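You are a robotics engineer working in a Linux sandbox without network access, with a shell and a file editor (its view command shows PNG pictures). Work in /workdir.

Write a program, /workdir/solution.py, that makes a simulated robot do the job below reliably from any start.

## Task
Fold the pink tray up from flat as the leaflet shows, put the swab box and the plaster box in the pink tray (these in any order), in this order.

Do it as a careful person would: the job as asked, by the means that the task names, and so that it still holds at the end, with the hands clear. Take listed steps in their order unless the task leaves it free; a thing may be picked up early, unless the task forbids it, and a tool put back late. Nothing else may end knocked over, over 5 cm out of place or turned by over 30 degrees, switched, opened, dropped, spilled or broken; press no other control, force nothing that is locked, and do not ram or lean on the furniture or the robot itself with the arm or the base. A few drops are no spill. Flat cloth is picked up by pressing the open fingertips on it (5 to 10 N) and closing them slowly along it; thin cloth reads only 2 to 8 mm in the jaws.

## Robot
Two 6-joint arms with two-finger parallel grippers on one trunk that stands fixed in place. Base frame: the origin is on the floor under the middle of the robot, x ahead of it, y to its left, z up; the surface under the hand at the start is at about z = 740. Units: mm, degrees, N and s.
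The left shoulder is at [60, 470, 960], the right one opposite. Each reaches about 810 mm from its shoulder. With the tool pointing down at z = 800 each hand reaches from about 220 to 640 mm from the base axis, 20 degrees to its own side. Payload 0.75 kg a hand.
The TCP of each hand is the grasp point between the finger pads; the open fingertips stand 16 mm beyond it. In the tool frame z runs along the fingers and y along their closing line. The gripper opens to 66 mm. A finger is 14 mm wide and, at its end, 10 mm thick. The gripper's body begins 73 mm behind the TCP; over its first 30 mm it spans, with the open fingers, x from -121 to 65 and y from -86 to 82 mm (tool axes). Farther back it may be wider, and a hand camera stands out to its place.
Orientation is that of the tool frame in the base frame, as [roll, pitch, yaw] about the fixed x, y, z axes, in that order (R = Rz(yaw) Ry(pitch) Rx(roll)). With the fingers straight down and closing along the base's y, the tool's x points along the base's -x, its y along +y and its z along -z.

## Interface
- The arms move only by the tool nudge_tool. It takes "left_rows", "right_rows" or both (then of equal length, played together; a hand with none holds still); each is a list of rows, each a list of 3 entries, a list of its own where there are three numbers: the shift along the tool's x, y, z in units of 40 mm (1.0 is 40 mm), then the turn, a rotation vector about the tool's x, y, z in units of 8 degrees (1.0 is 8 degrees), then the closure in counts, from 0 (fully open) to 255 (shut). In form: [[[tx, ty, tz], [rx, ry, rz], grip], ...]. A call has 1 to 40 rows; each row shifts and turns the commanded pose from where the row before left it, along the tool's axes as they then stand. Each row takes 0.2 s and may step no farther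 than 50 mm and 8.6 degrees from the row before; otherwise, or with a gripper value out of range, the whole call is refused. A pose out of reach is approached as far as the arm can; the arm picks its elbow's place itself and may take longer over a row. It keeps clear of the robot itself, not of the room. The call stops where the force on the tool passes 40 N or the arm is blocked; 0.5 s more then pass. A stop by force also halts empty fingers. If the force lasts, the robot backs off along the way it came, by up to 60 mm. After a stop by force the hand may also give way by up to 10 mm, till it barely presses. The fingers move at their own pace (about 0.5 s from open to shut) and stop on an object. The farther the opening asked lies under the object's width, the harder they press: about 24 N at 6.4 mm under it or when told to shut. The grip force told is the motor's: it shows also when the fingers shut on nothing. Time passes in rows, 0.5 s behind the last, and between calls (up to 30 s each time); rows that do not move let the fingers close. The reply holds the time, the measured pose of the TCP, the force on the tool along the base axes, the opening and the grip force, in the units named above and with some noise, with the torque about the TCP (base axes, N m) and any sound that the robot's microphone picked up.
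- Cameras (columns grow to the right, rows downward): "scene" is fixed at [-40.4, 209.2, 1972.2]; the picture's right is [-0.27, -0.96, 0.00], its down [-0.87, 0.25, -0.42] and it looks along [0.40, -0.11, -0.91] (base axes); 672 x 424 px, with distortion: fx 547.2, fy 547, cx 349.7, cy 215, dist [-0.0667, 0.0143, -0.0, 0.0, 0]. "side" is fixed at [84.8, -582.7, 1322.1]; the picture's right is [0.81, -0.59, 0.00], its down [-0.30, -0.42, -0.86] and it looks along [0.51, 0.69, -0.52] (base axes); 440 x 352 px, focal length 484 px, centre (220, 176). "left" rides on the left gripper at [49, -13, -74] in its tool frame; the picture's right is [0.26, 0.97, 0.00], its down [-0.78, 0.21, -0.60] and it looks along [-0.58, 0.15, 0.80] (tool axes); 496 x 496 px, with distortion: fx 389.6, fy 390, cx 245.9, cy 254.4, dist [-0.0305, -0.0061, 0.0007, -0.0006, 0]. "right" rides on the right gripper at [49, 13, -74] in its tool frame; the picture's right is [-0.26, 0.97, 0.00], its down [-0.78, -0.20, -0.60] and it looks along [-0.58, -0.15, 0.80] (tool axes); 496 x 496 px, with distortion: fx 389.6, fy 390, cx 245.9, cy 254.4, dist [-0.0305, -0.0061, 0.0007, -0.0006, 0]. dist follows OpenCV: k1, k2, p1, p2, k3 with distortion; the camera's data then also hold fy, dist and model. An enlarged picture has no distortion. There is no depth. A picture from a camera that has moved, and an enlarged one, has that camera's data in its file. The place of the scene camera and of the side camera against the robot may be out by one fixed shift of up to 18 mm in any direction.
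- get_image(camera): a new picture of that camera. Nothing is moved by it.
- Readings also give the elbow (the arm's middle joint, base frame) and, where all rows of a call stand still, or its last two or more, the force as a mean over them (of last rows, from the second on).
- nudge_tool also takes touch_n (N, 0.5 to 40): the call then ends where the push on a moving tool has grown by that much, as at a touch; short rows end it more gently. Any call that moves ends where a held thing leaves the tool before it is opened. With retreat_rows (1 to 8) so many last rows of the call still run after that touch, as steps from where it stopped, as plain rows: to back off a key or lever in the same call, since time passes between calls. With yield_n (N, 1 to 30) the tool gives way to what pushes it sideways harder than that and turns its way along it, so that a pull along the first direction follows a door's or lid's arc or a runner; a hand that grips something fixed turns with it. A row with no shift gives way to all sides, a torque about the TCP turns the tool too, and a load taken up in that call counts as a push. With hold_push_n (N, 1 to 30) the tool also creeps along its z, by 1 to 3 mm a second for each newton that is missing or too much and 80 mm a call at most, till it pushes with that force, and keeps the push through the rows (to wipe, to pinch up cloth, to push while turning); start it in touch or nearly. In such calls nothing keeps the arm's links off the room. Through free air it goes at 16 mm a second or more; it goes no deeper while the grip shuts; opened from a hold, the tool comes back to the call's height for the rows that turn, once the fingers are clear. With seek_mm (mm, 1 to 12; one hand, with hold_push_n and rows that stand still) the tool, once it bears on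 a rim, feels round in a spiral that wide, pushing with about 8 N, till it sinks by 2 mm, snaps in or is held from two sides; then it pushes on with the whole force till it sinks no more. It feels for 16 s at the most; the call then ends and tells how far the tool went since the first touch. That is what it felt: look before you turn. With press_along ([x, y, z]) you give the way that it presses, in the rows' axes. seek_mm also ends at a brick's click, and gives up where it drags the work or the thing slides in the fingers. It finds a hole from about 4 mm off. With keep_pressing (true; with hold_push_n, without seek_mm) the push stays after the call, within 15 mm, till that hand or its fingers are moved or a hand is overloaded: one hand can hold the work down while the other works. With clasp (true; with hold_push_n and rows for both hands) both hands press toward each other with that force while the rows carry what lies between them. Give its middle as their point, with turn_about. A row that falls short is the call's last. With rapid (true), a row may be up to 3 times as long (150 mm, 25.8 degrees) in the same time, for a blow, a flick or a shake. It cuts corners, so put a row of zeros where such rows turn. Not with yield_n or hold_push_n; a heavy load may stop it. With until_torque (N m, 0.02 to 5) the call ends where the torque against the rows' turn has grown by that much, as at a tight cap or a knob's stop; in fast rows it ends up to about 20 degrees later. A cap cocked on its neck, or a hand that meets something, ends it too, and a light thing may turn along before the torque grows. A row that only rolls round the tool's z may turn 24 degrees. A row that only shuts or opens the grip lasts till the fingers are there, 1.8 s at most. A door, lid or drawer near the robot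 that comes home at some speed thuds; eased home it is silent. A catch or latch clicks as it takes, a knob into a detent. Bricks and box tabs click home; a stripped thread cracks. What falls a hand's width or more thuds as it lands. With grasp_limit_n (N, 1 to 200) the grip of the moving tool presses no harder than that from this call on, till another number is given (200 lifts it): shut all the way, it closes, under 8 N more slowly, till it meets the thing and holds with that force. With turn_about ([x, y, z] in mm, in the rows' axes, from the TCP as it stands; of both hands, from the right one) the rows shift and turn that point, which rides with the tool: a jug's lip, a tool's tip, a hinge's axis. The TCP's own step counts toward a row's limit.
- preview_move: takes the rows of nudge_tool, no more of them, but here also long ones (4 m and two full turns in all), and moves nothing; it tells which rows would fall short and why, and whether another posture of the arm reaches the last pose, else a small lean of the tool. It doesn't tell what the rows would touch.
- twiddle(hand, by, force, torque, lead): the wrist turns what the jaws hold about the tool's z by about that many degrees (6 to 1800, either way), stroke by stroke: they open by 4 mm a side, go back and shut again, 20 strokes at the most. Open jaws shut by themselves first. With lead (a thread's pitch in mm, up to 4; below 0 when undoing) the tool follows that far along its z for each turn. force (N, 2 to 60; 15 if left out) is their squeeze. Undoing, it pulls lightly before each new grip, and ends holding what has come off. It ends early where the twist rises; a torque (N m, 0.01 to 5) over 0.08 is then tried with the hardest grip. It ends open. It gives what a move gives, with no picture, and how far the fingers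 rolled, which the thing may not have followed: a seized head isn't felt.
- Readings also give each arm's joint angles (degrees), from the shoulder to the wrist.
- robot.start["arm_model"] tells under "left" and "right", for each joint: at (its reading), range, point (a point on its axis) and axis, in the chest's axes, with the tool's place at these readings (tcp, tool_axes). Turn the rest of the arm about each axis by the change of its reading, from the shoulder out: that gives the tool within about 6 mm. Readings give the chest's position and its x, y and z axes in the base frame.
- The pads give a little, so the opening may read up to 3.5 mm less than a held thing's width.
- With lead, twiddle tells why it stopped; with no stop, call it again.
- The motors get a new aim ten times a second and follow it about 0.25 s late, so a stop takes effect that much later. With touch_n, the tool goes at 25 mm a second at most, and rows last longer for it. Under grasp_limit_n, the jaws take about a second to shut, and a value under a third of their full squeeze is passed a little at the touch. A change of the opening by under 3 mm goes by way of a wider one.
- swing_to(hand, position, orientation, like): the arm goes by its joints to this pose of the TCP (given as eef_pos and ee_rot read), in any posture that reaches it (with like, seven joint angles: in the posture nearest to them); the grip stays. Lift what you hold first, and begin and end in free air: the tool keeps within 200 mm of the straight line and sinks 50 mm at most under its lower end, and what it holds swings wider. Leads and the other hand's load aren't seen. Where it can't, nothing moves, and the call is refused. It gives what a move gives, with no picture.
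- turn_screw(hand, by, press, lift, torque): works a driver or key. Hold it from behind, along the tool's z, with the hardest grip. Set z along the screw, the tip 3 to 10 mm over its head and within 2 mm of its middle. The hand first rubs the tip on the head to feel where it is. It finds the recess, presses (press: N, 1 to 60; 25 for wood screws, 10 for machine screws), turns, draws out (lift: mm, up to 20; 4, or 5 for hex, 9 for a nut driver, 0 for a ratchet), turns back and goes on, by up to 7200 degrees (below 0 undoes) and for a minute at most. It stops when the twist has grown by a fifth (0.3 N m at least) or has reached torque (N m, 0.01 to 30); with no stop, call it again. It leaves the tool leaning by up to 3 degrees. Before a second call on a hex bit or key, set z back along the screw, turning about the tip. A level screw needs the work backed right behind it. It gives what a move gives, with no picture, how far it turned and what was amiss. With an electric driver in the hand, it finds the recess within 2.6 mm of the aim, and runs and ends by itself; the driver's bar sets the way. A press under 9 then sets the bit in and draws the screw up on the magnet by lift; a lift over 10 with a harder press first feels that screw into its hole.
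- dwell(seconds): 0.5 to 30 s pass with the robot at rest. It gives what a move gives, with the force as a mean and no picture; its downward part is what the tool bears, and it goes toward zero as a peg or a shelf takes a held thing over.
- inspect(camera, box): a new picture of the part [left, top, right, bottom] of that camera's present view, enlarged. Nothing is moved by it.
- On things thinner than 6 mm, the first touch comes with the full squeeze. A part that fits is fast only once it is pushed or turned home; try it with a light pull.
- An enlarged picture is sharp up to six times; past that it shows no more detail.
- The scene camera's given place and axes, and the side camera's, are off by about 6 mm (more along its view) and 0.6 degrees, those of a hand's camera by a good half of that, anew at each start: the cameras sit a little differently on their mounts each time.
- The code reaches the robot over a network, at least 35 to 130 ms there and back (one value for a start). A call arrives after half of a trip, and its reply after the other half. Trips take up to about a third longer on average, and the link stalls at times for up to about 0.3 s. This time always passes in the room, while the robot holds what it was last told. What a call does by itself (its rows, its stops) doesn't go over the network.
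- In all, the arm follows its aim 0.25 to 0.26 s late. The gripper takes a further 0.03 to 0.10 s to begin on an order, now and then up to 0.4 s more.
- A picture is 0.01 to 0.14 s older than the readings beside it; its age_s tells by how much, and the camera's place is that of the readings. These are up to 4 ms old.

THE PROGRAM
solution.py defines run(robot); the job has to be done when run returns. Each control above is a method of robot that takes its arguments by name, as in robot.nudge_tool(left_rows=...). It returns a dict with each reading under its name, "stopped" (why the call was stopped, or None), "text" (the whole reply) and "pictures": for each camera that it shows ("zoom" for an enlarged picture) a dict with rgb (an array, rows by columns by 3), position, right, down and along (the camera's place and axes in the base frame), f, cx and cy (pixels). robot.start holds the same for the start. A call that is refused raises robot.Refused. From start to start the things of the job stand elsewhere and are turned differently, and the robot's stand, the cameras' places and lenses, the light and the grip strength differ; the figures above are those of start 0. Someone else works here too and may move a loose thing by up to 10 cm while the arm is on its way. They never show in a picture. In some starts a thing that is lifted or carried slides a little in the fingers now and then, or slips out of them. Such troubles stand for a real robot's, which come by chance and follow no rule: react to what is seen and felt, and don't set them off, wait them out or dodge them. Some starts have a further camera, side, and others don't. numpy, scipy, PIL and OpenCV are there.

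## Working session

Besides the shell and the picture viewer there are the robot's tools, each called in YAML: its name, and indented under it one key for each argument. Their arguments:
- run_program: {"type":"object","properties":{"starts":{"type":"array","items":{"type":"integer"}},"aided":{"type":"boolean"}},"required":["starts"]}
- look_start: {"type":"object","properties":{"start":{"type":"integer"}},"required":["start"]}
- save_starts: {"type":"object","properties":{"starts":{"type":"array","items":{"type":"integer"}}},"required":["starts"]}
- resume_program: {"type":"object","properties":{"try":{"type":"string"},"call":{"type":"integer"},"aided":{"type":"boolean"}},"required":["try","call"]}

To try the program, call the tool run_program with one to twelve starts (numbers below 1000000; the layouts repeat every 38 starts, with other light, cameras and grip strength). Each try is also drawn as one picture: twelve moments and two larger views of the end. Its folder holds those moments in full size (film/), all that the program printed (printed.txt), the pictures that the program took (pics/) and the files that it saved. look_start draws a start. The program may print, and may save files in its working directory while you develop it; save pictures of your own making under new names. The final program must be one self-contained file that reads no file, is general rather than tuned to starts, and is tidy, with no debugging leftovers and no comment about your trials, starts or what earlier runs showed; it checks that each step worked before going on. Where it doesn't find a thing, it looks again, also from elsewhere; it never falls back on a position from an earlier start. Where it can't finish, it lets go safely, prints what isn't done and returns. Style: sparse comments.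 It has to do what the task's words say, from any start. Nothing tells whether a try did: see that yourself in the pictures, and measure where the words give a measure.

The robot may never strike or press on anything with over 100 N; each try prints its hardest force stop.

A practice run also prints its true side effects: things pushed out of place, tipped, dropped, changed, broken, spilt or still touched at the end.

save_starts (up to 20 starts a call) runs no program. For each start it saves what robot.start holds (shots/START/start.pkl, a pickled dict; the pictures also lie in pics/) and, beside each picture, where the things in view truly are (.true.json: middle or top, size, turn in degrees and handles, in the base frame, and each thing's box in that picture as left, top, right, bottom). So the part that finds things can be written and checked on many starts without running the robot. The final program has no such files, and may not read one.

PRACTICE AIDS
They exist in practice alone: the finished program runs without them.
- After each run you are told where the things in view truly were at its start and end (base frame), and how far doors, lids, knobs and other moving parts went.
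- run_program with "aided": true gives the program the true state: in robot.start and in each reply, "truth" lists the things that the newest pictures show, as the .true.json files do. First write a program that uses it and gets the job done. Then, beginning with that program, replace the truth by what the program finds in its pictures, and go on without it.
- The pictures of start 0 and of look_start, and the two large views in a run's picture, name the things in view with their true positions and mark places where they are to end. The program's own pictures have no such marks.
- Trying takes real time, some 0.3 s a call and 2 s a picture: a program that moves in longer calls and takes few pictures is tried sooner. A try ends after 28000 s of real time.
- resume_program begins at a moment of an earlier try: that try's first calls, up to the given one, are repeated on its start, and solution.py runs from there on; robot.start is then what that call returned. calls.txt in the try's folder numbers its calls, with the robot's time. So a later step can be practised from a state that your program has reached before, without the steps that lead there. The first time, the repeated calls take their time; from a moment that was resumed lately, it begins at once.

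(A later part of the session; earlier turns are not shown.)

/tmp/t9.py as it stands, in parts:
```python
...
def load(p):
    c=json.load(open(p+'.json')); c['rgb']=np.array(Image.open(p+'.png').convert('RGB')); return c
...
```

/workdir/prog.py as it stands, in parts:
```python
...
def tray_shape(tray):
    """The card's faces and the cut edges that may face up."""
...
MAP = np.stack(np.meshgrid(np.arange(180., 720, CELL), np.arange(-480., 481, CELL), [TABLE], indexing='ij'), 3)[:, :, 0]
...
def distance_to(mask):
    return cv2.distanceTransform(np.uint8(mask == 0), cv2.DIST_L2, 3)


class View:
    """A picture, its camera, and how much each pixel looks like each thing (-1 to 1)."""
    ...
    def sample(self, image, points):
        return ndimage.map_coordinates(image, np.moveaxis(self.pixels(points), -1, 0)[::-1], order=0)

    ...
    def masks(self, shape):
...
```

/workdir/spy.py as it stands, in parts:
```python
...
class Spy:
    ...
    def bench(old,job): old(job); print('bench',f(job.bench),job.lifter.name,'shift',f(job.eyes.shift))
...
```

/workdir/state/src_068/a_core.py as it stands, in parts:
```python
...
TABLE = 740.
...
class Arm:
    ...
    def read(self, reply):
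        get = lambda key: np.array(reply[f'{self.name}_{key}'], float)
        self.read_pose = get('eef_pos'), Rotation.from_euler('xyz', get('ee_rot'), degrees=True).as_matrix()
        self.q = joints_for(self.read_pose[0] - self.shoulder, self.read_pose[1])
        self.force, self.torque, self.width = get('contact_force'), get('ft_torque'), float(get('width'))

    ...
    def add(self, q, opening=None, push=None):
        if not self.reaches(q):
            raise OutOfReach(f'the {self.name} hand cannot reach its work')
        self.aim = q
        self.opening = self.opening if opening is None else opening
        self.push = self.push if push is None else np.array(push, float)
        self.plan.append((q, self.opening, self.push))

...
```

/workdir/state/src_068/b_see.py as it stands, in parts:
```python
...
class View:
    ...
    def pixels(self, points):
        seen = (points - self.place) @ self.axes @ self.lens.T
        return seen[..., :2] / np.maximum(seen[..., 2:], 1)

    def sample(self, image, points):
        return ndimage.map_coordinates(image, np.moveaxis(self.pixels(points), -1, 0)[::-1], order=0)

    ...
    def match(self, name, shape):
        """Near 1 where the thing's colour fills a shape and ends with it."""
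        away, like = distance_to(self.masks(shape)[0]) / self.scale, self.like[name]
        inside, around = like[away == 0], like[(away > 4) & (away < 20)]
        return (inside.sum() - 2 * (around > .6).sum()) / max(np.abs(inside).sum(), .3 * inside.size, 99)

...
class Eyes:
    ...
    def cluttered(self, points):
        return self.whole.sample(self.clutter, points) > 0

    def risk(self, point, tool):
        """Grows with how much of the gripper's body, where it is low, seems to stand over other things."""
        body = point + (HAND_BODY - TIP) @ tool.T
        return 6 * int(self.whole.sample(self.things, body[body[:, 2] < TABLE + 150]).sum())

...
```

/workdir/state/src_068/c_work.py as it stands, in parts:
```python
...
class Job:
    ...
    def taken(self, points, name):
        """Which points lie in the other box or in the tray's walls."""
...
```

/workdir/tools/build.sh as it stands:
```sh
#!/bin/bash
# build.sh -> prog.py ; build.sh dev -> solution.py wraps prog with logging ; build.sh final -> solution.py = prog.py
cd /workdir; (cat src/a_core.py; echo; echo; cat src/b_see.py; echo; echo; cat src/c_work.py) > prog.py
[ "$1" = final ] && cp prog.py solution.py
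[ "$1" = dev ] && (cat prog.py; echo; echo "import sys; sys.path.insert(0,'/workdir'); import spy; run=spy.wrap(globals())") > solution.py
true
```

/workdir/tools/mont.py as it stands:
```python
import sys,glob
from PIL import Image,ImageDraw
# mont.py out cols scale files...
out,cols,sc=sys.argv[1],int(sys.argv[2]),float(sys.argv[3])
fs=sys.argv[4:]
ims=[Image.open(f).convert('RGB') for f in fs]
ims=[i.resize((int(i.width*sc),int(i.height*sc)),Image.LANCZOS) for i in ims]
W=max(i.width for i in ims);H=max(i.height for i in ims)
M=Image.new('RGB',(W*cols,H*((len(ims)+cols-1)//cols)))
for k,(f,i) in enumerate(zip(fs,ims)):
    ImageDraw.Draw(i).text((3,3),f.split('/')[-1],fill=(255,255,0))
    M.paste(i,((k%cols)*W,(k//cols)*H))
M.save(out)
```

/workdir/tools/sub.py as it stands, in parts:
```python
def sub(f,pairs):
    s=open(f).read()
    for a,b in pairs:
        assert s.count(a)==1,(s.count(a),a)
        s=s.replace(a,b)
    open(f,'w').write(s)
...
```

View /workdir/view/a.png

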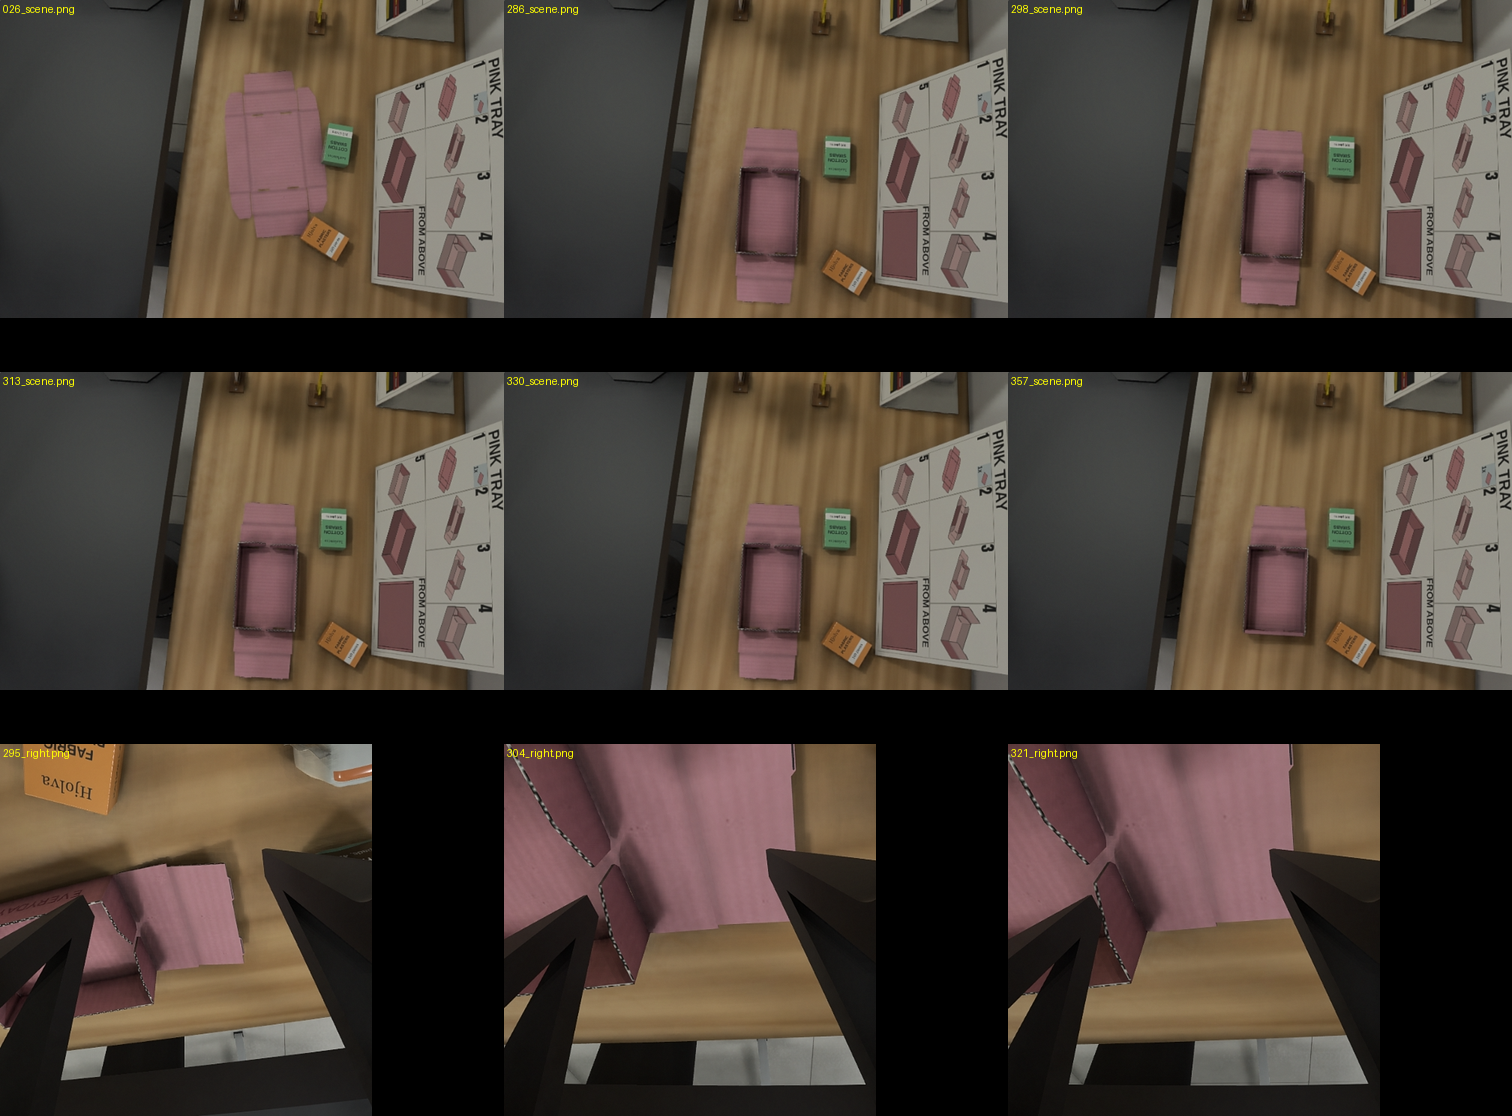

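```bash
cd /workdir && ls shots/0 shots/0/pics; python3 - <<'E'
import json,glob,numpy as np
seen={}
for f in glob.glob('shots/*/pics/*.true.json'):
    d=json.load(open(f))
    d=d if isinstance(d,list) else d.get('things',d)
    for t in d:
        seen.setdefault(t['name'],t)
for n,t in seen.items():
    if 'pink' not in n: print({k:v for k,v in t.items() if k not in('box',)})
E
cat spy.py | head -150
```

```text
shots/0:
pics
start.pkl

shots/0/pics:
000_left.json
000_left.png
000_left.true.json
000_right.json
000_right.png
000_right.true.json
000_scene.json
000_scene.png
000_scene.true.json
000_side.json
000_side.png
000_side.true.json
{'name': 'swab box', 'centre': [549.0, 246.0, 758.0], 'size': [54.0, 86.0, 36.0], 'yaw': 117.0, 'tilt': 0, 'foot_top_z': [740.0, 776.0]}
{'name': 'plaster box', 'centre': [580.0, 50.0, 758.0], 'size': [54.0, 86.0, 36.0], 'yaw': 173.0, 'tilt': 0, 'foot_top_z': [740.0, 776.0]}
{'name': 'black travel pack', 'centre': [427.0, -320.0, 776.0], 'size': [84.0, 44.0, 72.0], 'yaw': 94.0, 'tilt': 0, 'foot_top_z': [740.0, 812.0]}
{'name': 'white travel pack', 'centre': [532.0, -420.0, 776.0], 'size': [84.0, 44.0, 71.0], 'yaw': -87.0, 'tilt': 0, 'foot_top_z': [740.0, 811.0]}
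{'name': 'yellow travel pack', 'centre': [422.0, -535.0, 776.0], 'size': [84.0, 43.0, 72.0], 'yaw': -85.0, 'tilt': 0, 'foot_top_z': [740.0, 812.0]}
{'name': 'blue travel pack', 'centre': [527.0, -535.0, 776.0], 'size': [84.0, 44.0, 71.0], 'yaw': -94.0, 'tilt': 0, 'foot_top_z': [740.0, 811.0]}
{'name': 'figure rail', 'centre': [392.0, 520.0, 759.0], 'size': [204.0, 22.0, 39.0], 'yaw': -88.0, 'tilt': 0, 'foot_top_z': [740.0, 779.0]}
{'name': 'figure zero tile', 'centre': [287.0, 487.0, 776.0], 'size': [36.0, 5.0, 56.0], 'yaw': -90.0, 'tilt': 0, 'foot_top_z': [748.0, 804.0]}
{'name': 'black lane ticket', 'centre': [287.0, -577.0, 766.0], 'size': [56.0, 3.0, 36.0], 'yaw': -90.0, 'tilt': 0, 'foot_top_z': [748.0, 784.0]}
{'name': 'sale burst', 'centre': [480.0, 325.0, 812.0], 'size': [112.0, 4.0, 129.0], 'yaw': -90.0, 'tilt': 2, 'foot_top_z': [748.0, 877.0]}
{'name': 'yellow lane ticket', 'centre': [287.0, -502.0, 766.0], 'size': [56.0, 3.0, 36.0], 'yaw': -90.0, 'tilt': 0, 'foot_top_z': [748.0, 784.0]}
{'name': 'figure two tile', 'centre': [287.0, 552.0, 776.0], 'size': [36.0, 5.0, 56.0], 'yaw': -90.0, 'tilt': 0, 'foot_top_z': [748.0, 804.0]}
{'name': 'figure seven tile', 'centre': [287.0, 569.0, 776.0], 'size': [36.0, 5.0, 56.0], 'yaw': -90.0, 'tilt': 0, 'foot_top_z': [748.0, 804.0]}
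{'name': 'shelf tray leaflet', 'centre': [730.0, 192.0, 873.0], 'size': [420.0, 193.0, 265.0], 'yaw': -89.0, 'tilt': 0, 'foot_top_z': [740.0, 1005.0]}
{'name': 'sign foot', 'centre': [507.0, 520.0, 754.0], 'size': [200.0, 90.0, 29.0], 'yaw': -90.0, 'tilt': 0, 'foot_top_z': [740.0, 769.0]}
"""practice harness: log.txt (one line per stroke/look) and calls.log (one line per move)"""
import sys,time,pickle
import numpy as np
N='front wall,back wall,left front ear,right front ear,left back ear,right back ear,left outer wall,left wall top,left inner wall,right outer wall,right wall top,right inner wall'.split(',')
KEYS=('time','left_','right_','chest','left joints','right joints','stops so far')
def f(a,d=0): return '['+' '.join(f'{x:.{d}f}' for x in np.ravel(a))+']'
class Spy:
    def __init__(s,r): s._r=r; s.n=0; s.start=r.start; s.Refused=r.Refused; s.T={}; s.t=0; s.note(r.start)
    def note(s,r):
        s.now={t['name'].replace('pink tray ','').replace('pink ',''):t for t in r.get('truth',[])}; s.T.update(s.now); s.t=r.get('time',s.t)
    def __getattr__(s,k):
        def g(**kw):
            r=getattr(s._r,k)(**kw); s.n+=1; s.note(r)
            ex=' / '.join(l for l in r['text'].split('\n') if not l.startswith(KEYS))
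            if (k=='nudge_tool' and ex) or 'heard' in ex or r['stopped']: print('  TEXT',s.n,ex[:200],r['stopped'])
            return r
        return g
    def pose(s):
        if 'tray' not in s.T: return np.zeros(3)
        t=s.T['tray']; c=np.array(t['centre'][:2]); y=t['yaw']; y=y if y<0 else y-180
        a=np.radians(y); u=np.array([np.cos(a),np.sin(a)]); num=den=0
        for n,p in s.now.items():
            if 'wall' in n and ('left' in n or 'right' in n) and 'pivot' in p and 'tray' in s.now:
                d=np.array(p['pivot'][:2])-c; l=d@u; num+=l*(u[0]*d[1]-u[1]*d[0]); den+=l*l
        return np.r_[c,y+(np.degrees(num/den) if den else 0)]
    def angles(s): return np.array([s.T.get(n,{}).get('now',0) for n in N])
    def box(s,n):
        t=s.T.get(n); return np.r_[t['centre'],t['yaw']%180,t['tilt']] if t else np.zeros(5)
def wrap(g):
    run,Body,Job,Eyes,Frame=(g[k] for k in('run','Body','Job','Eyes','Frame')); S={}
    def patch(c,name,new):
        old=getattr(c,name); setattr(c,name,lambda *a,**k:new(old,*a,**k))
    def init(old,job,robot): old(job,robot); S['job']=job
    def move(old,body,*h,**k):
        busy=[a for a in body.arms if a.plan]; fr=sys._getframe(2)
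        if fr.f_code.co_name=='then': fr=fr.f_back
        try: return old(body,*h,**k)
        finally:
            r=S['r']; T=Frame(S['job'].eyes.tray); A=r.angles()
            if busy:
                S['log'].write(f"{r.n} {fr.f_code.co_name}:{fr.f_lineno} "+' '.join(f"{a.name[0]}{f(T.local(a.point()))} e{f((a.point()-a.point(q=a.aim))@T.axes)} F{f(-a.force@T.axes)} w{a.width:.0f}" for a in busy)+f" | {f(r.pose())} {f(A)}"+''.join(' '+f(r.box(n)) for n in('swab box','plaster box') if n in r.now and S.get('name') in('pack','slide_box'))+'\n')
                S['trace'].append(A)
    def attempt(old,job,stroke,*args):
        S['trace']=[]; S['name']=stroke.__name__; r=S['r']; n=r.n
        ok=old(job,stroke,*args); tr=np.array(S['trace'] or [r.angles()]); ch=np.flatnonzero(np.ptp(tr,axis=0)>9)
        print(f"{n}-{r.n} t{r.t:.0f} {stroke.__name__}",*[a.name if hasattr(a,'name') else f(a) if np.ndim(a)==1 else '' if np.ndim(a) else a if isinstance(a,str) else f'{a:.0f}' for a in args],'FAILED' if ok else '',' '.join(''.join(w[0] for w in N[i].split()).upper()+f'^{tr[:,i].max():.0f}' for i in ch))
        return ok
    def fit_tray(old,e,*a):
        ok=old(e,*a); r=S['r']; d=e.tray[3:]-r.angles()
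        print(f"    see {f(e.tray[:3])} d{f(e.tray[:3]-r.pose(),1)} "+(f"true{f(r.angles())} "+' '.join(f'{i}:{x:+.0f}' for i,x in enumerate(d) if abs(x)>(4 if i>1 else 1.5)) if r.T else f(e.tray[3:]))+f" m{S.get('m',0):.2f}",'' if ok else 'NOMATCH'); return ok
    def match(old,v,*a): S['m']=old(v,*a); S.setdefault('ms',{})[a[0]]=S['m']; return S['m']
    def survey(old,e):
        old(e); r=S['r']; off=(e.tray[:3]-r.pose())[:2]
        print('    boxes',*[f"{f(b)} m{S['ms'][n]:.2f}"+(f" d{f(np.r_[b[:2]-off-r.box(n)[:2],(b[2]-r.box(n)[3]+90)%180-90])} z{r.box(n)[2]:.0f} t{r.box(n)[4]:.0f}" if r.T else '') for n,b in e.boxes.items()])
    def hover(old,h,arm,name,*a):
        b=old(h,arm,name,*a); print(f"    hover d{f((b-h.eyes.boxes[name])[:3],1)} m{S['m']:.2f}"); return b
    def flap(old,e,arm,a):
        t=old(e,arm,a); i=g['FLAPS'][arm.side]; print(f"    FLAP {S['r'].n} {f(t[i])} true {f(S['r'].angles()[np.array(i)-3])} d{f(t[:2]-e.tray[:2],1)}"); return t
    def bench(old,job): old(job); print('bench',f(job.bench),job.lifter.name,'shift',f(job.eyes.shift))
    import os,re
    m=re.search(r'start(\d+)',os.getcwd()); mode=int(m[1])//38 if m else 0
    def pinch(old,h,arm,tray,hd):
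        if mode==7 and not S.get(('f',arm.side)):
            S['f',arm.side]=1; mv=h.move; n=[0]
            def once(*a,**k):
                r=mv(*a,**k); n[0]+=1
                if n[0]==2 and arm.width<7.5 or n[0]==3: raise g['Trouble']('FORCED 7')
                return r
            h.move=once
            try: return old(h,arm,tray,hd)
            finally: h.move=mv
        if mode!=4 or arm.side>0 or S.get('forced'): return old(h,arm,tray,hd)
        S['forced']=1; raise g['Trouble']('FORCED 4')
    def along(old,h,arm,tray,hd,path):
        if mode!=3 or arm.side>0 or S.get('forced') or len(path)<5: return old(h,arm,tray,hd,path)
        S['forced']=1; old(h,arm,tray,hd,path[:-1]); raise g['Trouble']('FORCED 3')
    def lower(old,h,arm,point,tool,*short):
        if mode not in(5,6) or short or S.get('forced'): return old(h,arm,point,tool,*short)
        S['forced']=1; T=Frame(h.eyes.tray); u=np.sign(T.local(point)[0])
        arm.line(arm.point(q=arm.aim)+T.axes@([30*u,-25,0] if mode==5 else [125*u,0,0])); arm.wait(2); arm.line(opening=66); arm.wait(3); h.move(); arm.width=24; raise g['Trouble']('FORCED drop')
    patch(g['Hands'],'pinch_flap',pinch); patch(g['Hands'],'roll_along',along); patch(g['Hands'],'lower',lower)
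    def middles(old,e,names):
        for n,m in old(e,names): print('    middle',n,f(m-[0,0,740]),'true',f(S['r'].box(n)),'fit',f(e.boxes[n])); yield n,m
    def moved(old,e):
        m=old(e)
        if m: print('    MOVED',{k:round(v,2) for k,v in S['ms'].items()})
        return m
    patch(Eyes,'middles',middles); patch(Eyes,'boxes_moved',moved)
    fe=g['fit_errors']
    def fit_errors(arm,sights,touches):
        e=fe(arm,sights,touches); print('  cal',arm.name,len(sights),None if e is None else f"off{f(e[:6],1)} sag{f(e[7:11],2)} bp{f(e[12:15],1)} mp{f(e[15:18],1)}"); return e
    g['fit_errors']=fit_errors
    for c,n,new in((Job,'__init__',init),(Body,'move',move),(Job,'attempt',attempt),(Eyes,'fit_tray',fit_tray),(g['View'],'match',match),(Eyes,'survey',survey),(g['Hands'],'hover',hover),(Job,'choose_bench',bench),(Eyes,'flap_in_hand',flap)): patch(c,n,new)
    def spied(robot):
        out=sys.stdout; sys.stdout=open('log.txt','w',buffering=1); S.update(r=Spy(robot),log=open('calls.log','w',buffering=1),trace=[]); t=time.time()
        try: run(S['r'])
        finally: print(f"END calls {S['r'].n} t{S['r'].t:.0f} real {time.time()-t:.0f} cpu {time.process_time():.0f} clicks {S['job'].body.clicks}"); sys.stdout=out
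    spied.S=S
    return spied
```

```bash
cd /workdir && cat > tools/clutter.py <<'E'
import json,glob,numpy as np,re,os
REF={'black travel pack':(427,-420),'sale burst':(480,325),'figure two tile':(287,352),'figure zero tile':(287,487),'figure seven tile':(287,419),'yellow travel pack':(422,-535),'yellow lane ticket':(287,-502),'figure rail':(392,520),'white travel pack':(532,-420),'sign foot':(507,520),'black lane ticket':(287,-577),'blue travel pack':(527,-535)}
OFF={}
for s in range(98):
    for f in glob.glob(f'/workdir/shots/{s}/pics/*.true.json'):
        d=json.load(open(f)); d=d if isinstance(d,list) else d.get('things',d)
        for t in d:
            if t['name'] in REF: OFF.setdefault(s%38,set()).add(tuple(int(x) for x in np.round((np.array(t['centre'][:2])-REF[t['name']])/10)*10))
OFF={k:sorted(v) for k,v in OFF.items()}
if __name__=='__main__':
    print(OFF)
    rows=[]
    for d in sorted(glob.glob('/workdir/runs/06[0-9]_start*')):
        s=int(d.split('start')[1])
        if not os.path.exists(d+'/calls.log') or s%38 not in OFF: continue
        ox,oy=OFF[s%38][0]
        b=re.search(r'bench \[(\S+) (\S+)',open(d+'/log.txt').read())
        R=[];L=[]
        for l in open(d+'/calls.log'):
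            m=re.match(r'\d+ (roll_flap|lift_edge):\d+ ([lr])\[(\S+) (\S+) (\S+)\] e\[(\S+) (\S+) (\S+)\] F\[\S+ \S+ (\S+)\] w0 \| \[(\S+) (\S+)',l)
            if m and m[1]=='roll_flap' and float(m[5])<40:
                y=float(m[11])-float(m[3])
                if m[2]=='r': R.append((round(y-(-378+oy)),int(m[5]),int(m[8]),int(m[9])))
                else: L.append((round(269+oy-y),round(480+ox-float(m[10])),int(m[5]),int(m[8])))
        rows.append((min(R)[0] if R else 999,d.split('/')[-1],(ox,oy),b and b[2],R[:2],L[:1]))
    for r in sorted(rows)[:22]: print(*r[1:])
    print('left')
    for r in sorted(rows,key=lambda r:r[5][0][0] if r[5] else 999)[:12]: print(*r[1:])
E
python3 tools/clutter.py
python3 - <<'E'
import json,numpy as np,sys
sys.path.insert(0,'/workdir/tools')
from clutter import OFF
import glob
out=[]
for f in sorted(glob.glob('/workdir/shots/*/pics/000_scene.json')+glob.glob('/workdir/runs/06[6-8]*/pics/000_scene.json')):
    s=int(f.split('/')[-3].split('start')[-1]); c=json.load(open(f))
    A=np.array([c[k] for k in('right','down','along')]).T
    ys=np.arange(-700,700); P=np.c_[np.full(len(ys),430),ys,np.full(len(ys),790)]
    q=(P-c['position'])@A; u=q[:,0]/q[:,2]*c['f']+c['cx']; v=q[:,1]/q[:,2]*c['f']+c['cy']
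    from PIL import Image
    W,H=Image.open(f.replace('json','png')).size
    ok=(u>0)&(u<W)&(v>0)&(v<H); oy=OFF.get(s%38,[(0,np.nan)])[0][1]
    out.append((s,ys[ok].min(),ys[ok].max(),-378+oy,269+oy))
print('packs unseen:',[(o[0],int(o[1]),o[3]) for o in out if o[1]>o[3]-20])
print('burst unseen:',[(o[0],int(o[2]),o[4]) for o in out if o[2]<o[4]+30]); print(len(out))
E
```

```text
{0: [(0, 50)], 1: [(0, 0)], 2: [(0, 0)], 3: [(0, 100)], 4: [(0, 100)], 6: [(0, 0)], 7: [(0, 0)], 8: [(0, 0)], 9: [(0, -100)], 10: [(0, 150)], 11: [(0, 200)], 12: [(0, 100)], 13: [(0, 100)], 14: [(0, 0)], 15: [(0, 0)], 16: [(50, -50)], 17: [(0, 150)], 18: [(0, 100)], 19: [(0, 100)], 20: [(0, 100)], 21: [(0, 0)], 22: [(50, 50)], 23: [(0, 200)], 24: [(0, 100)], 25: [(0, 100)], 26: [(0, 100)], 27: [(0, 100)], 28: [(50, -50)], 29: [(0, 100)], 30: [(0, 100)], 31: [(50, 150)], 32: [(0, 100)], 33: [(0, 200)], 34: [(0, 100)], 35: [(0, 100)], 36: [(0, 150)], 37: [(0, 200)], 5: [(50, -50)]}
068_start362 (0, 100) -23 [(44, 17, 10, -13), (35, 6, -1, -1)] [(217, 72, 3, -3)]
064_start223 (0, 200) 70 [(68, 8, -2, -1)] [(184, 80, 5, -1)]
067_start359 (0, 150) 26 [(71, 6, -3, -3)] [(173, 94, 3, -3)]
068_start359 (0, 150) 26 [(79, 8, -2, -1)] [(174, 76, 5, -1)]
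066_start23 (0, 200) 105 [(82, 3, -3, -2)] [(165, 80, 4, -2)]
066_start315 (0, 200) 91 [(100, 9, 0, -1)] [(152, 78, 7, 0)]
064_start23 (0, 200) 105 [(101, 4, -3, -2)] [(152, 68, 7, -2)]
063_start239 (0, 200) 94 [(102, 6, 0, -3)] [(150, 75, 13, -1)]
066_start341 (0, 200) 88 [(102, 9, -2, -2)] [(150, 72, 8, -3)]
066_start340 (0, 150) 71 [(111, 6, -3, -1)] [(142, 77, 9, -1)]
063_start20 (0, 100) 26 [(113, 7, -4, -1)] [(132, 95, 11, -1)]
063_start17 (0, 150) 85 [(115, 6, -3, -1)] [(139, 81, 11, -1)]
064_start184 (0, 100) 25 [(118, 4, -3, -4)] [(132, 68, 3, -3)]
066_start145 (50, 150) 63 [(118, 5, -3, -2)] [(137, 131, 7, -2)]
062_start15 (0, 0) -26 [(124, 9, -2, -2)] [(128, 73, 8, -2)]
067_start360 (0, 100) 5 [(124, 4, -4, -1)] [(123, 79, 5, -2)]
062_start12 (0, 100) 52 [(126, 7, -3, 0)] [(126, 82, 11, -1)]
068_start366 (0, 100) 17 [(126, 7, -3, -2)] [(124, 84, 4, -3)]
060_start6 (0, 0) -31 [(129, 4, -2, -2)] [(112, 62, 7, -2)]
064_start224 (0, 100) 47 [(129, 7, -2, 0)] [(123, 74, 3, -3)]
064_start24 (0, 100) 18 [(130, 4, -3, -2)] [(122, 85, 6, -3)]
064_start35 (0, 100) 43 [(130, 3, -3, -2)] [(120, 84, 7, -2)]
left
063_start157 (50, -50) -16 [(208, 8, -3, -1)] [(43, 122, 5, -3)]
068_start370 (50, -50) -21 [(194, 10, 0, -2)] [(54, 129, 3, -4)]
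062_start28 (50, -50) -32 [(192, 11, -1, -2)] [(55, 132, 4, -3)]
066_start309 (50, -50) -39 [(184, 9, -3, -2)] [(63, 119, 3, -3)]
066_start313 (0, -100) -95 [(184, 8, -1, -4)] [(65, 79, 13, 3)]
067_start358 (50, -50) -51 [(185, 8, -1, -2)] [(66, 110, 4, -3)]
063_start16 (50, -50) -15 [(187, 4, -2, -1)] [(67, 117, 6, -3)]
067_start356 (0, 0) -26 [(164, 5, -4, -1)] [(83, 65, 4, -4)]
066_start326 (50, 50) 21 [(165, 5, -3, -1)] [(84, 128, 4, -3)]
063_start196 (0, 0) -13 [(160, 9, -1, -1)] [(96, 84, 9, -3)]
066_start305 (0, 0) -38 [(158, 4, -2, -1)] [(96, 75, 6, -3)]
063_start128 (0, 0) -14 [(152, 11, -3, -4)] [(97, 66, 3, -3)]
packs unseen: [(362, -253, -278), (1, -371, -378), (39, -278, -378), (70, -282, -278), (90, -302, -378)]
burst unseen: [(359, 394, 419), (359, 394, 419)]
134
```

```bash
cd /workdir && cat > tools/bench.py <<'E'
import sys,json,glob,re,os,pickle,numpy as np
sys.path[:0]=['/workdir','/workdir/tools']
from PIL import Image
import prog as P
from clutter import OFF
def load(f):
    c=json.load(open(f.replace('.png','.json'))); c['rgb']=np.array(Image.open(f).convert('RGB')); return c
out={}
for d in sorted(glob.glob('/workdir/runs/06[0-9]_start*')):
    s=int(d.split('start')[1])
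    if not os.path.exists(d+'/log.txt'): continue
    t=open(d+'/log.txt').read()
    if 'bench [' not in t: continue
    head,tail=t.split('bench [',1)
    tray=np.r_[[float(x) for x in re.findall(r'see \[(.*?)\]',head)[-1].split()],np.zeros(12)]
    boxes=[np.array(b.split(),float) for b in re.findall(r'\[((?:\S+ ){5}\S+)\] m',re.findall(r'boxes .*',head)[-1])]
    shift=np.array(re.search(r'shift \[(.*?)\]',tail)[1].split(),float)
    off=np.mean([np.array(b.split(),float)[:2] for b in re.findall(r'bp\[(.*?)\]',head)[-2:]],0)
    f=[f for f in sorted(glob.glob(d+'/pics/*_scene.png')) if int(os.path.basename(f)[:3])>20][0]
    v=P.View(load(f),[],shift)
    known=sum(v.masks(sh)[0] for sh in (P.tray_shape(tray),*map(P.box_shape,boxes)))
    others=v.strange&(P.distance_to(known)>7*v.scale)
    cl=np.uint8(P.ndimage.binary_opening(others,np.ones((2,2))))
    band=P.MAP[np.abs(P.MAP[:,0,0]-off[0]-P.BENCH_X-30)<110]
    out[d.split('/')[-1]]=dict(s=s,f=f,off=off,ys=band[0,:,1],cl=v.sample(cl,band+50*P.Z),seen=v.sample(np.ones_like(cl),band+50*P.Z),bench=float(tail.split()[1]),o=OFF[s%38][0])
pickle.dump(out,open('/workdir/state/bench.pkl','wb')); print(len(out))
E
python3 tools/bench.py && python3 - <<'E'
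import pickle,numpy as np
D=pickle.load(open('/workdir/state/bench.pkl','rb'))
for k in '068_start362 068_start359 064_start223 063_start157 068_start370 066_start313 067_start360 066_start23 063_start16'.split():
    d=D[k]; c=np.minimum((d['cl']|(1-d['seen'])).sum(0),9)
    print(k,d['o'],'faces',-378+d['o'][1],269+d['o'][1],'bench',d['bench'],d['off'].round()); print(''.join('|' if y==0 else '.' if x==0 else str(x) for x,y in zip(c,d['ys']))[10:-10])
E
```

```text
78
068_start362 (0, 100) faces -278 369 bench -23.0 [-6. -3.]
9999999999999999999999999999999999999999999999999.............................................................|................................................................................................44554577765599
068_start359 (0, 150) faces -228 419 bench 26.0 [  7. -19.]
99999999999999999999999999999999999999999999999999999999992...................................................|................................................................2999999999999999999999999999999999999999999999
064_start223 (0, 200) faces -178 469 bench 70.0 [  9. -10.]
999999999999999999999999999999999999999999999999999999999999999999999992......................................|..........................................................................999999999999999999999999999999999999
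063_start157 (50, -50) faces -428 219 bench -16.0 [-8.  4.]
9877875.......................................................................................................|................................................................1234669999999999999999999999999999999999999999
068_start370 (50, -50) faces -428 219 bench -21.0 [-7. -1.]
699999996.....................................................................................................|......................................................................3332433322......239999999999999999999999
066_start313 (0, -100) faces -478 169 bench -95.0 [  6. -10.]
..............................................................................................................|.......................................145555677799999977777666555442....4699999999999999999999999999999999999
067_start360 (0, 100) faces -278 369 bench 5.0 [ 11. -20.]
999999999992.69999999999999999999999991.......................................................................|...........................................................................15999999999999999999999999999999999
066_start23 (0, 200) faces -178 469 bench 105.0 [-2. 16.]
999999999999999999999999999999999999999999999991.8999999999999999999999995....................................|........................................................................................................599999
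063_start16 (50, -50) faces -428 219 bench -15.0 [-2.  5.]
8999999898851.................................................................................................|.....................................................................11222223335899999999999999999999999999999
```

```bash
cd /workdir && python3 - <<'E'
import pickle,numpy as np
D=pickle.load(open('/workdir/state/bench.pkl','rb'))
def choose(d,unseen,far=0):
    c=np.minimum((d['cl']|(unseen*(1-d['seen']))).sum(0),6)
    cost=lambda y:c@np.exp((200-np.abs(d['ys']-d['off'][1]-y))/35)+(y/40)**2
    return min(np.r_[-85:-19:5,20:91:5],key=cost)
rows=[]
for k,d in D.items():
    a,b=choose(d,0),choose(d,1)
    rows.append((b-(-378+d['o'][1]),269+d['o'][1]-b,k,d['o'],a,b,round(d['bench']-d['off'][1])))
for r in sorted(rows)[:10]: print(r)
print()
for r in sorted(rows,key=lambda r:r[1])[:12]: print(r)
print('changed',[(r[2],r[3],int(r[4]),int(r[5])) for r in rows if r[4]!=r[5]])
E
```

```text
(np.int64(258), np.int64(389), '064_start223', (0, 200), np.int64(80), np.int64(80), 80)
(np.int64(268), np.int64(379), '063_start239', (0, 200), np.int64(90), np.int64(90), 90)
(np.int64(268), np.int64(379), '064_start23', (0, 200), np.int64(90), np.int64(90), 90)
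(np.int64(268), np.int64(379), '066_start23', (0, 200), np.int64(90), np.int64(90), 90)
(np.int64(268), np.int64(379), '066_start315', (0, 200), np.int64(90), np.int64(90), 90)
(np.int64(268), np.int64(379), '066_start341', (0, 200), np.int64(90), np.int64(90), 90)
(np.int64(273), np.int64(374), '067_start359', (0, 150), np.int64(45), np.int64(45), 45)
(np.int64(273), np.int64(374), '068_start359', (0, 150), np.int64(45), np.int64(45), 45)
(np.int64(293), np.int64(354), '064_start145', (50, 150), np.int64(65), np.int64(65), 65)
(np.int64(293), np.int64(354), '066_start145', (50, 150), np.int64(65), np.int64(65), 65)

(np.int64(408), np.int64(239), '060_start28', (50, -50), np.int64(-20), np.int64(-20), -25)
(np.int64(408), np.int64(239), '062_start28', (50, -50), np.int64(-20), np.int64(-20), -25)
(np.int64(408), np.int64(239), '067_start358', (50, -50), np.int64(-20), np.int64(-20), -20)
(np.int64(408), np.int64(239), '068_start370', (50, -50), np.int64(-20), np.int64(-20), -20)
(np.int64(398), np.int64(249), '063_start16', (50, -50), np.int64(-20), np.int64(-30), -20)
(np.int64(393), np.int64(254), '060_start9', (0, -100), np.int64(-85), np.int64(-85), -85)
(np.int64(393), np.int64(254), '061_start9', (0, -100), np.int64(-85), np.int64(-85), -85)
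(np.int64(393), np.int64(254), '066_start313', (0, -100), np.int64(-85), np.int64(-85), -85)
(np.int64(388), np.int64(259), '066_start309', (50, -50), np.int64(-35), np.int64(-40), -35)
(np.int64(383), np.int64(264), '063_start157', (50, -50), np.int64(-20), np.int64(-45), -20)
(np.int64(358), np.int64(289), '060_start1', (0, 0), np.int64(-25), np.int64(-20), -25)
(np.int64(358), np.int64(289), '060_start2', (0, 0), np.int64(-20), np.int64(-20), -20)
changed [('060_start1', (0, 0), -25, -20), ('060_start29', (0, 100), 35, 45), ('062_start29', (0, 100), 35, 45), ('063_start157', (50, -50), -20, -45), ('063_start16', (50, -50), -20, -30), ('063_start20', (0, 100), 30, 35), ('064_start184', (0, 100), 25, 35), ('066_start309', (50, -50), -35, -40), ('066_start340', (0, 150), 60, 65), ('067_start356', (0, 0), -25, -20), ('068_start362', (0, 100), -20, 55)]
```

```bash
cd /workdir && python3 - <<'E'
import pickle,os
D=pickle.load(open('/workdir/state/bench.pkl','rb'))
os.system('python3 tools/mont.py view/a.png 2 0.9 '+' '.join(D[k]['f'] for k in '068_start359 064_start223 067_start360 068_start370'.split()))
E
```

```text
(no output)
```

View /workdir/view/a.png

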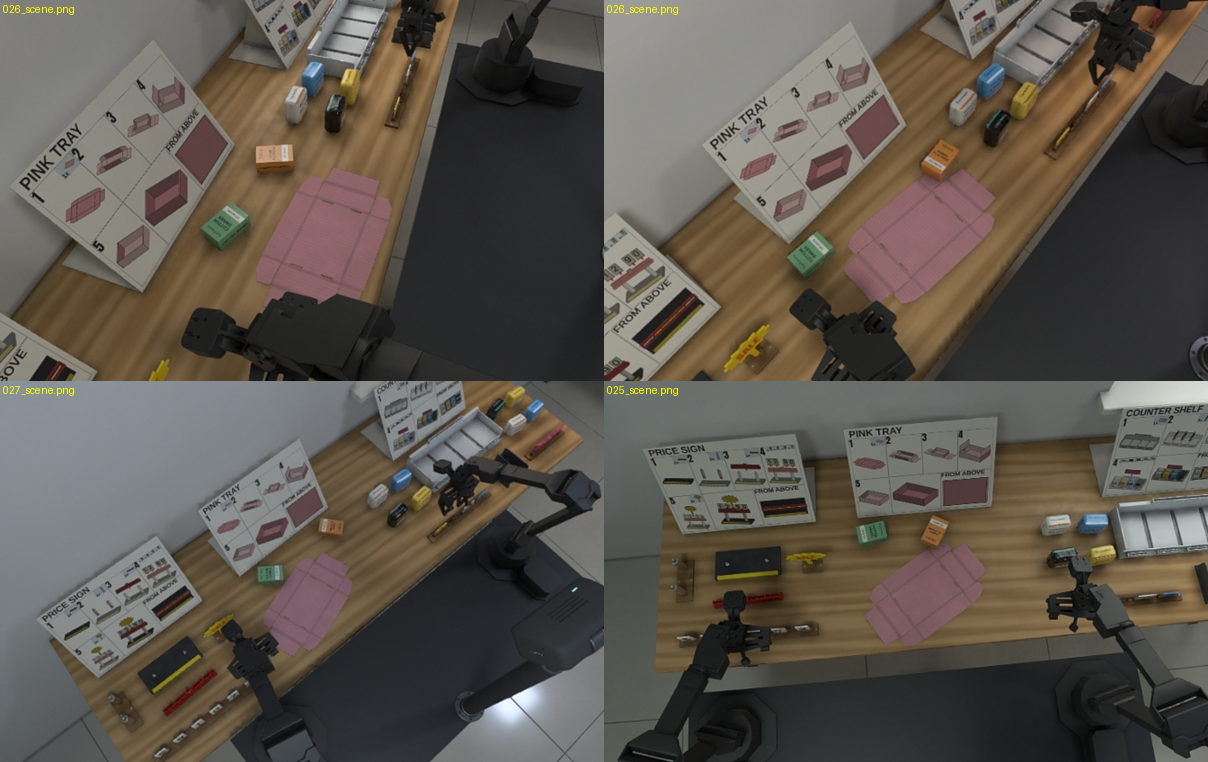

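```bash
cd /workdir && grep -l "does not rise" runs/06[2-9]*/log.txt | tr '\n' ' '; echo; python3 - <<'E'
import sys; sys.path.insert(0,'tools')
from sub import sub
sub('src/b_see.py',[
("""    def sample(self, image, points):
        return ndimage.map_coordinates(image, np.moveaxis(self.pixels(points), -1, 0)[::-1], order=0)""",
"""    def sample(self, image, points, beyond=0):
        return ndimage.map_coordinates(image, np.moveaxis(self.pixels(points), -1, 0)[::-1], order=0, cval=beyond)"""),
("""        return self.whole.sample(self.clutter, points) > 0
""","""        \"\"\"What the picture does not show counts as taken.\"\"\"
        return self.whole.sample(self.clutter, points, beyond=1) > 0
"""),
("""        return 6 * int(self.whole.sample(self.things, body[body[:, 2] < TABLE + 150]).sum())""",
"""        return int(self.whole.sample(6 * self.things, body[body[:, 2] < TABLE + 150], beyond=1).sum())"""),
])
E
python3 tools/brief.py 068 268 273 274 359 363 366 367 368 369 370 371; sed -n 295,376p src/c_work.py
```

```text
runs/068_start362/log.txt 
## 268: bench [395 -20 -90] right  slide_box(swab R 0) drag() drag() drag() lift_wall(R -1 12 FW^18) lift_wall(R -1 10 FW^68) fold_wall(R -1) lift_wall(R 1 4 BW^68) fold_wall(R 1) ears straighten(R) lift_flap(R 9 ROW^28 RWT^34 RIW^14) {roll_flap: FORCED 7} roll_flap(R FAILED ROW^91 RWT^104 RIW^108)@266 <305 click, click> close_flap(R) lift_flap(L 9 LOW^20 LWT^42 LIW^14) {roll_flap: FORCED 7} <340 FORCE r> roll_flap(L FAILED LOW^90 LWT^104 LIW^108)@324 <365 click, click> close_flap(L) pack(plaster R 1 0 38) pack(swab R -1 25 -37) {The tray is folded and holds both boxes.} {END calls 415 t1093 real 1788 cpu 90 clicks 4}
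## 273: bench [376 -30 -90] right  slide_box(swab L 0) slide_box(plaster R 0) drag() lift_wall(R -1 12 FW^10) lift_wall(R -1 10 FW^68) fold_wall(R -1) lift_wall(R 1 4 BW^68) fold_wall(R 1) ears straighten(R) lift_flap(R 9) lift_flap(R 7 ROW^29 RWT^31 RIW^14) {roll_flap: FORCED 7} roll_flap(R FAILED ROW^91 RWT^104 RIW^108)@262 <297 click, click> close_flap(R) lift_flap(L 9 LOW^25 LWT^35 LIW^14) {roll_flap: FORCED 7} roll_flap(L FAILED LOW^90 LWT^103 LIW^108)@316 <355 click, click> close_flap(L) pack(plaster R -1 5 38) {pack: the swab box is not where it was} pack(swab L -1 0 -36 FAILED)@386 pack(swab L 1 0 -36) {The tray is folded and holds both boxes.} {END calls 416 t1138 real 1911 cpu 95 clicks 4}
## 274: bench [388 -30 -90] right  slide_box(plaster R 0) drag() slide_box(swab L 0) lift_wall(R -1 12 FW^16) lift_wall(R -1 10 FW^66) fold_wall(R -1) <165 FORCE l> lift_wall(R 1 4) lift_wall(R 1 6 BW^61) fold_wall(R 1) ears straighten(R) lift_flap(R 9) lift_flap(R 7 ROW^26 RWT^37 RIW^13) {roll_flap: FORCED 7} roll_flap(R FAILED ROW^90 RWT^104 RIW^103)@271 <302 click, click> pinch_again(R) slide_box(plaster R 0) lift_flap(L 9 LOW^21 LWT^40 LIW^14) {roll_flap: FORCED 7} <354 FORCE r> roll_flap(L FAILED LOW^90 LWT^104 LIW^109)@338 <375 click, click> close_flap(L) pack(plaster R -1 0 38) pack(swab L 1 15 -35) {The tray is folded and holds both boxes.} {END calls 425 t1168 real 1929 cpu 111 clicks 4}
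## 359: bench [389 26 -90] left  slide_box(swab L 0) slide_box(plaster R 0) drag() drag() lift_wall(L -1 12 FW^11) lift_wall(L -1 10 FW^58) fold_wall(L -1) slide_box(swab L 0) lift_wall(L 1 4 BW^66) fold_wall(L 1) ears straighten(L) lift_flap(L 9 LOW^26 LWT^36 LIW^14) <289 click, click> roll_flap(L LOW^91 LWT^104 LIW^109)@273 lift_flap(R 9 ROW^20 RWT^43 RIW^14) <324 click, click> roll_flap(R ROW^90 RWT^103 RIW^109)@308 pack(plaster R -1 0 38) pack(swab L -1 0 -36) {The tray is folded and holds both boxes.} {END calls 374 t1001 real 1592 cpu 90 clicks 4}
## 363: bench [366 -43 -90] right  slide_box(swab L 0) drag() lift_wall(R -1 12 BW^21) fold_wall(R -1) <138 FORCE l> lift_wall(R 1 4) <151 FORCE l> lift_wall(R 1 6) lift_wall(R 1 3 FW^20) fold_wall(R 1) ears straighten(R) lift_flap(R 9 LOW^25 LWT^36 LIW^14) <262 click, click> roll_flap(R LOW^91 LWT^105 LIW^97)@246 lift_flap(L 9 ROW^22 RWT^41 RIW^14) <297 click, click> roll_flap(L ROW^90 RWT^104 RIW^102)@281 pack(plaster R -1 0 38) pack(swab L 1 35 -36) {The tray is folded and holds both boxes.} {END calls 347 t945 real 1523 cpu 80 clicks 4}
## 366: bench [384 17 -90] left  slide_box(swab L 1) drag() lift_wall(L -1 12 FW^66) fold_wall(L -1) lift_wall(L 1 4 BW^67) fold_wall(L 1) ears straighten(L) lift_flap(L 9) lift_flap(L 7 LOW^26 LWT^35 LIW^14) <232 click, click> roll_flap(L LOW^91 LWT^104 LIW^108)@216 lift_flap(R 9 ROW^20 RWT^41 RIW^14) <264 stopped in row 4 (right hand): the held > <268 click, click> roll_flap(R ROW^90 RWT^103 RIW^108)@251 pack(plaster R 1 0 38) pack(swab L -1 5 -37) {The tray is folded and holds both boxes.} {END calls 318 t894 real 1471 cpu 78 clicks 4}
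## 367: bench [371 38 -90] left  slide_box(swab L 0) slide_box(swab L 1) slide_box(plaster R 0) drag() drag() lift_wall(L -1 12 BW^14) lift_wall(L -1 10 BW^58) fold_wall(L -1) lift_wall(L 1 4 FW^69) fold_wall(L 1) ears straighten(L) lift_flap(L 9) lift_flap(L 7 ROW^20 RWT^43 RIW^14) <310 stopped in row 4 (left hand): the held t> <312 stopped in row 4 (left hand): the held t> <318 click, click> roll_flap(L ROW^91 RWT^104 RIW^108)@298 lift_flap(R 9 LOW^23 LWT^37 LIW^15) <355 click, click> roll_flap(R LOW^91 LWT^104 LIW^108)@339 pack(swab L 1 0 -38) pack(plaster R 1 5 40) {The tray is folded and holds both boxes.} {END calls 405 t1045 real 1709 cpu 91 clicks 4}
## 368: bench [369 33 -90] left  slide_box(plaster R 0) drag() slide_box(swab L 1) lift_wall(L -1 12 FW^15) lift_wall(L -1 10 FW^68) fold_wall(L -1) lift_wall(L 1 4 BW^70) fold_wall(L 1) ears straighten(L) lift_flap(L 9) lift_flap(L 7 LOW^26 LWT^35 LIW^13) <280 click, click> roll_flap(L LOW^91 LWT^104 LIW^108)@264 lift_flap(R 9 ROW^20 RWT^41 RIW^14) <315 click, click> roll_flap(R ROW^91 RWT^104 RIW^107)@299 pack(swab L 1 0 -38) pack(plaster R -1 10 35) {The tray is folded and holds both boxes.} {END calls 365 t986 real 1593 cpu 93 clicks 4}
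## 369: bench [380 35 -90] left  drag() lift_wall(L -1 12 FW^63) fold_wall(L -1) lift_wall(L 1 4 BW^69) fold_wall(L 1) ears straighten(L) lift_flap(L 9) lift_flap(L 7 LOW^28 LWT^33 LIW^13) <219 click, click> roll_flap(L LOW^91 LWT^105 LIW^109)@201 lift_flap(R 9 ROW^20 RWT^42 RIW^14) <253 stopped in row 4 (right hand): the held > <261 click, click> roll_flap(R ROW^90 RWT^103 RIW^108)@240 pack(swab L -1 0 -38) slide_box(plaster L 0) pack(plaster R -1 35 38) {The tray is folded and holds both boxes.} {END calls 335 t966 real 1534 cpu 102 clicks 4}
## 370: bench [375 -21 -90] right  drag() slide_box(plaster R 1) drag() lift_wall(R -1 12 FW^64) fold_wall(R -1) lift_wall(R 1 4 BW^21) fold_wall(R 1) ears straighten(R) lift_flap(R 9) lift_flap(R 7 ROW^26 RWT^36 RIW^14) slide_box(plaster R 0) <279 click, click> roll_flap(R ROW^91 RWT^105 RIW^108)@263 lift_flap(L 9 LOW^22 LWT^40 LIW^14) <311 stopped in row 4 (left hand): the held t> <319 click, click> roll_flap(L LOW^91 LWT^103 LIW^108)@298 pack(plaster R 1 10 38) slide_box(swab L 0) pack(swab L 1 35 -37) {The tray is folded and holds both boxes.} {END calls 389 t1053 real 1714 cpu 103 clicks 4}
## 371: bench [375 18 -90] left  slide_box(swab R 1) drag() slide_box(plaster L 1) drag() lift_wall(L -1 12) slide_box(plaster L 0) lift_wall(L -1 10 FW^66) fold_wall(L -1) lift_wall(L 1 4 BW^66) fold_wall(L 1) ears straighten(L) lift_flap(L 9) lift_flap(L 7 LOW^26 LWT^38 LIW^13) <300 stopped in row 4 (left hand): the held t> <309 click, click> roll_flap(L LOW^91 LWT^104 LIW^108)@288 lift_flap(R 9 ROW^24 RWT^38 RIW^14) <348 click, click> roll_flap(R ROW^91 RWT^104 RIW^107)@328 pack(plaster L 1 0 -38) slide_box(swab R 0) pack(swab R -1 35 38) {The tray is folded and holds both boxes.} {END calls 418 t1091 real 1817 cpu 108 clicks 4}
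        clicks, spot = self.body.clicks, tray(EAR_HINGE, 0, 12)
        for lean in range(0, 25, 2):
            tool = tray.tool(heading, 0, -lean)
            if arm.reaches(arm.solve(spot, tool, give=0), 2.5):
                break

        def then(rest, *point, **line):
            arm.line(*point, **line)
            arm.wait(rest)
            self.move('left the tool', firm=True)

        for force in 12, 17, 20:
            arm.line(spot, tool, opening=min(arm.opening, 10), rows=6)
            then(3, opening=0)
            if arm.width > 7.5:
                then(2, spot + Z, push=8 * Z, rows=4)
            then(1, arm.point(), push=0 * Z, rows=2)
            arm.line(arm.point() - 2 * Z, push=-force * Z, rows=4)
            then(4, opening=4)
            arm.line(arm.point(), push=0 * Z, rows=3)
            then(2, opening=10)
            if self.body.clicks >= clicks + 2:
                break
        then(2, arm.point(q=arm.aim) - 8 * tray.axes[:, 0] + 8 * Z, opening=66, rows=3)
        arm.rise(85)
        self.move()

    def pinch_again(self, arm):
        tray = self.hold(self.other(arm), 44, 0, 15, -180, 24)
        arm.swing(tray(EAR_HINGE - 10, 0, 85), tray.tool(90, 0, -8), opening=46)
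        arm.line(tray(EAR_HINGE - 10, 0, 14), step=7)
        arm.line(tray(EAR_HINGE, 0, 12), opening=14, rows=6)
        self.move()
        self.pinch_flap(arm, tray, 90)

    def seat_tabs(self, arm, u, v, force):
        tray = Frame(self.eyes.tray, arm.side)
        arm.swing(tray(u, v, 80), tray.tool(-90, 2), opening=0)
        arm.line(tray(u, v, 51), step=6)
        self.move()
        self.press([arm], force, 48)
        arm.wait(2)
        self.move()
        arm.rise(75)
        self.move()

    def hover(self, arm, name, point, tool):
        """Looks at a box from just above it and gives its pose as this hand sees it."""
        arm.swing(point + 110 * Z - 30 * tool[:, 2], tool, opening=66)
        view, box = self.eyes.from_hand(arm, point - 45 * tool[:, 2] + 15 * Z, tool), self.eyes.boxes[name]
        seen = climb(lambda box: view.score(name, box_shape(box)), box, [12, 12, 2, 0, 0, 0])
        if view.match(name, box_shape(seen)) > .4 and np.abs(seen - box).max() < 14:
            return seen
        confirmed, self.unseen = np.abs(self.unseen - box).max() < 5, box
        if confirmed:
            return box
        raise Trouble(f'the {name} is not where it was')

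    def slide_box(self, name, arm, tool, goal, on_blank):
        box = self.eyes.boxes[name]
        if on_blank:
            self.hold(self.other(arm), *ASIDE[:2], 17, *ASIDE[2:])
        seen = self.hover(arm, name, Frame(box)(0, 0, box[5]), tool)
        top = Frame(seen)(0, 0, box[5]) - 8 * unit(Frame(goal).origin - Frame(box).origin)
        arm.line(top + 25 * Z, at=corner(tool), opening=0, rows=4)
        arm.line(top + 5 * Z, at=corner(tool), step=6)
        self.move()
        self.press([arm], 7, box[5])
        self.slide([arm], box, goal, 7)

    def grasp_poses(self, box, way, lean, slot):
        box_frame, tray, height = Frame(box), Frame(self.eyes.tray), box[5] - GRIP_DEPTH
        return ((box_frame(0, 0, height), box_frame.tool(90 * way, 0, lean * way)),
                (tray(slot, 0, height + CARD), tray.tool(-90, 0, -lean)))

    def lower(self, arm, point, tool, short=GRIP_DEPTH + 3):
        arm.line(point + 12 * Z, tool, step=8)
        arm.line(point, step=4)
        arm.wait(1)
        self.move()
        if arm.point()[2] > point[2] + short:
            raise Trouble('something is in the way below the hand')
```

```bash
cd /workdir && tools/build.sh dev && timeout 500 python3 tools/sim.py 20 2>&1 | tail -4; cp -r src state/src_069
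```

```text
20 | bench [384 15 -90] left shift [-2 -2 7] | lift_wall: a move was cut short (stopped in row 1 (left hand): the force on the tool passed its limit at 40 N) | seat_tabs: a move was cut short (stopped in row 1 (left hand): the force on the tool passed its limit at 40 N) | seat_tabs: a move was cut short (stopped in row 1 (left hand): the force on the tool passed its limit at 40 N) | END calls 527 t1266 real 144 cpu 145 clicks 4 | slides 2 drags 1
```

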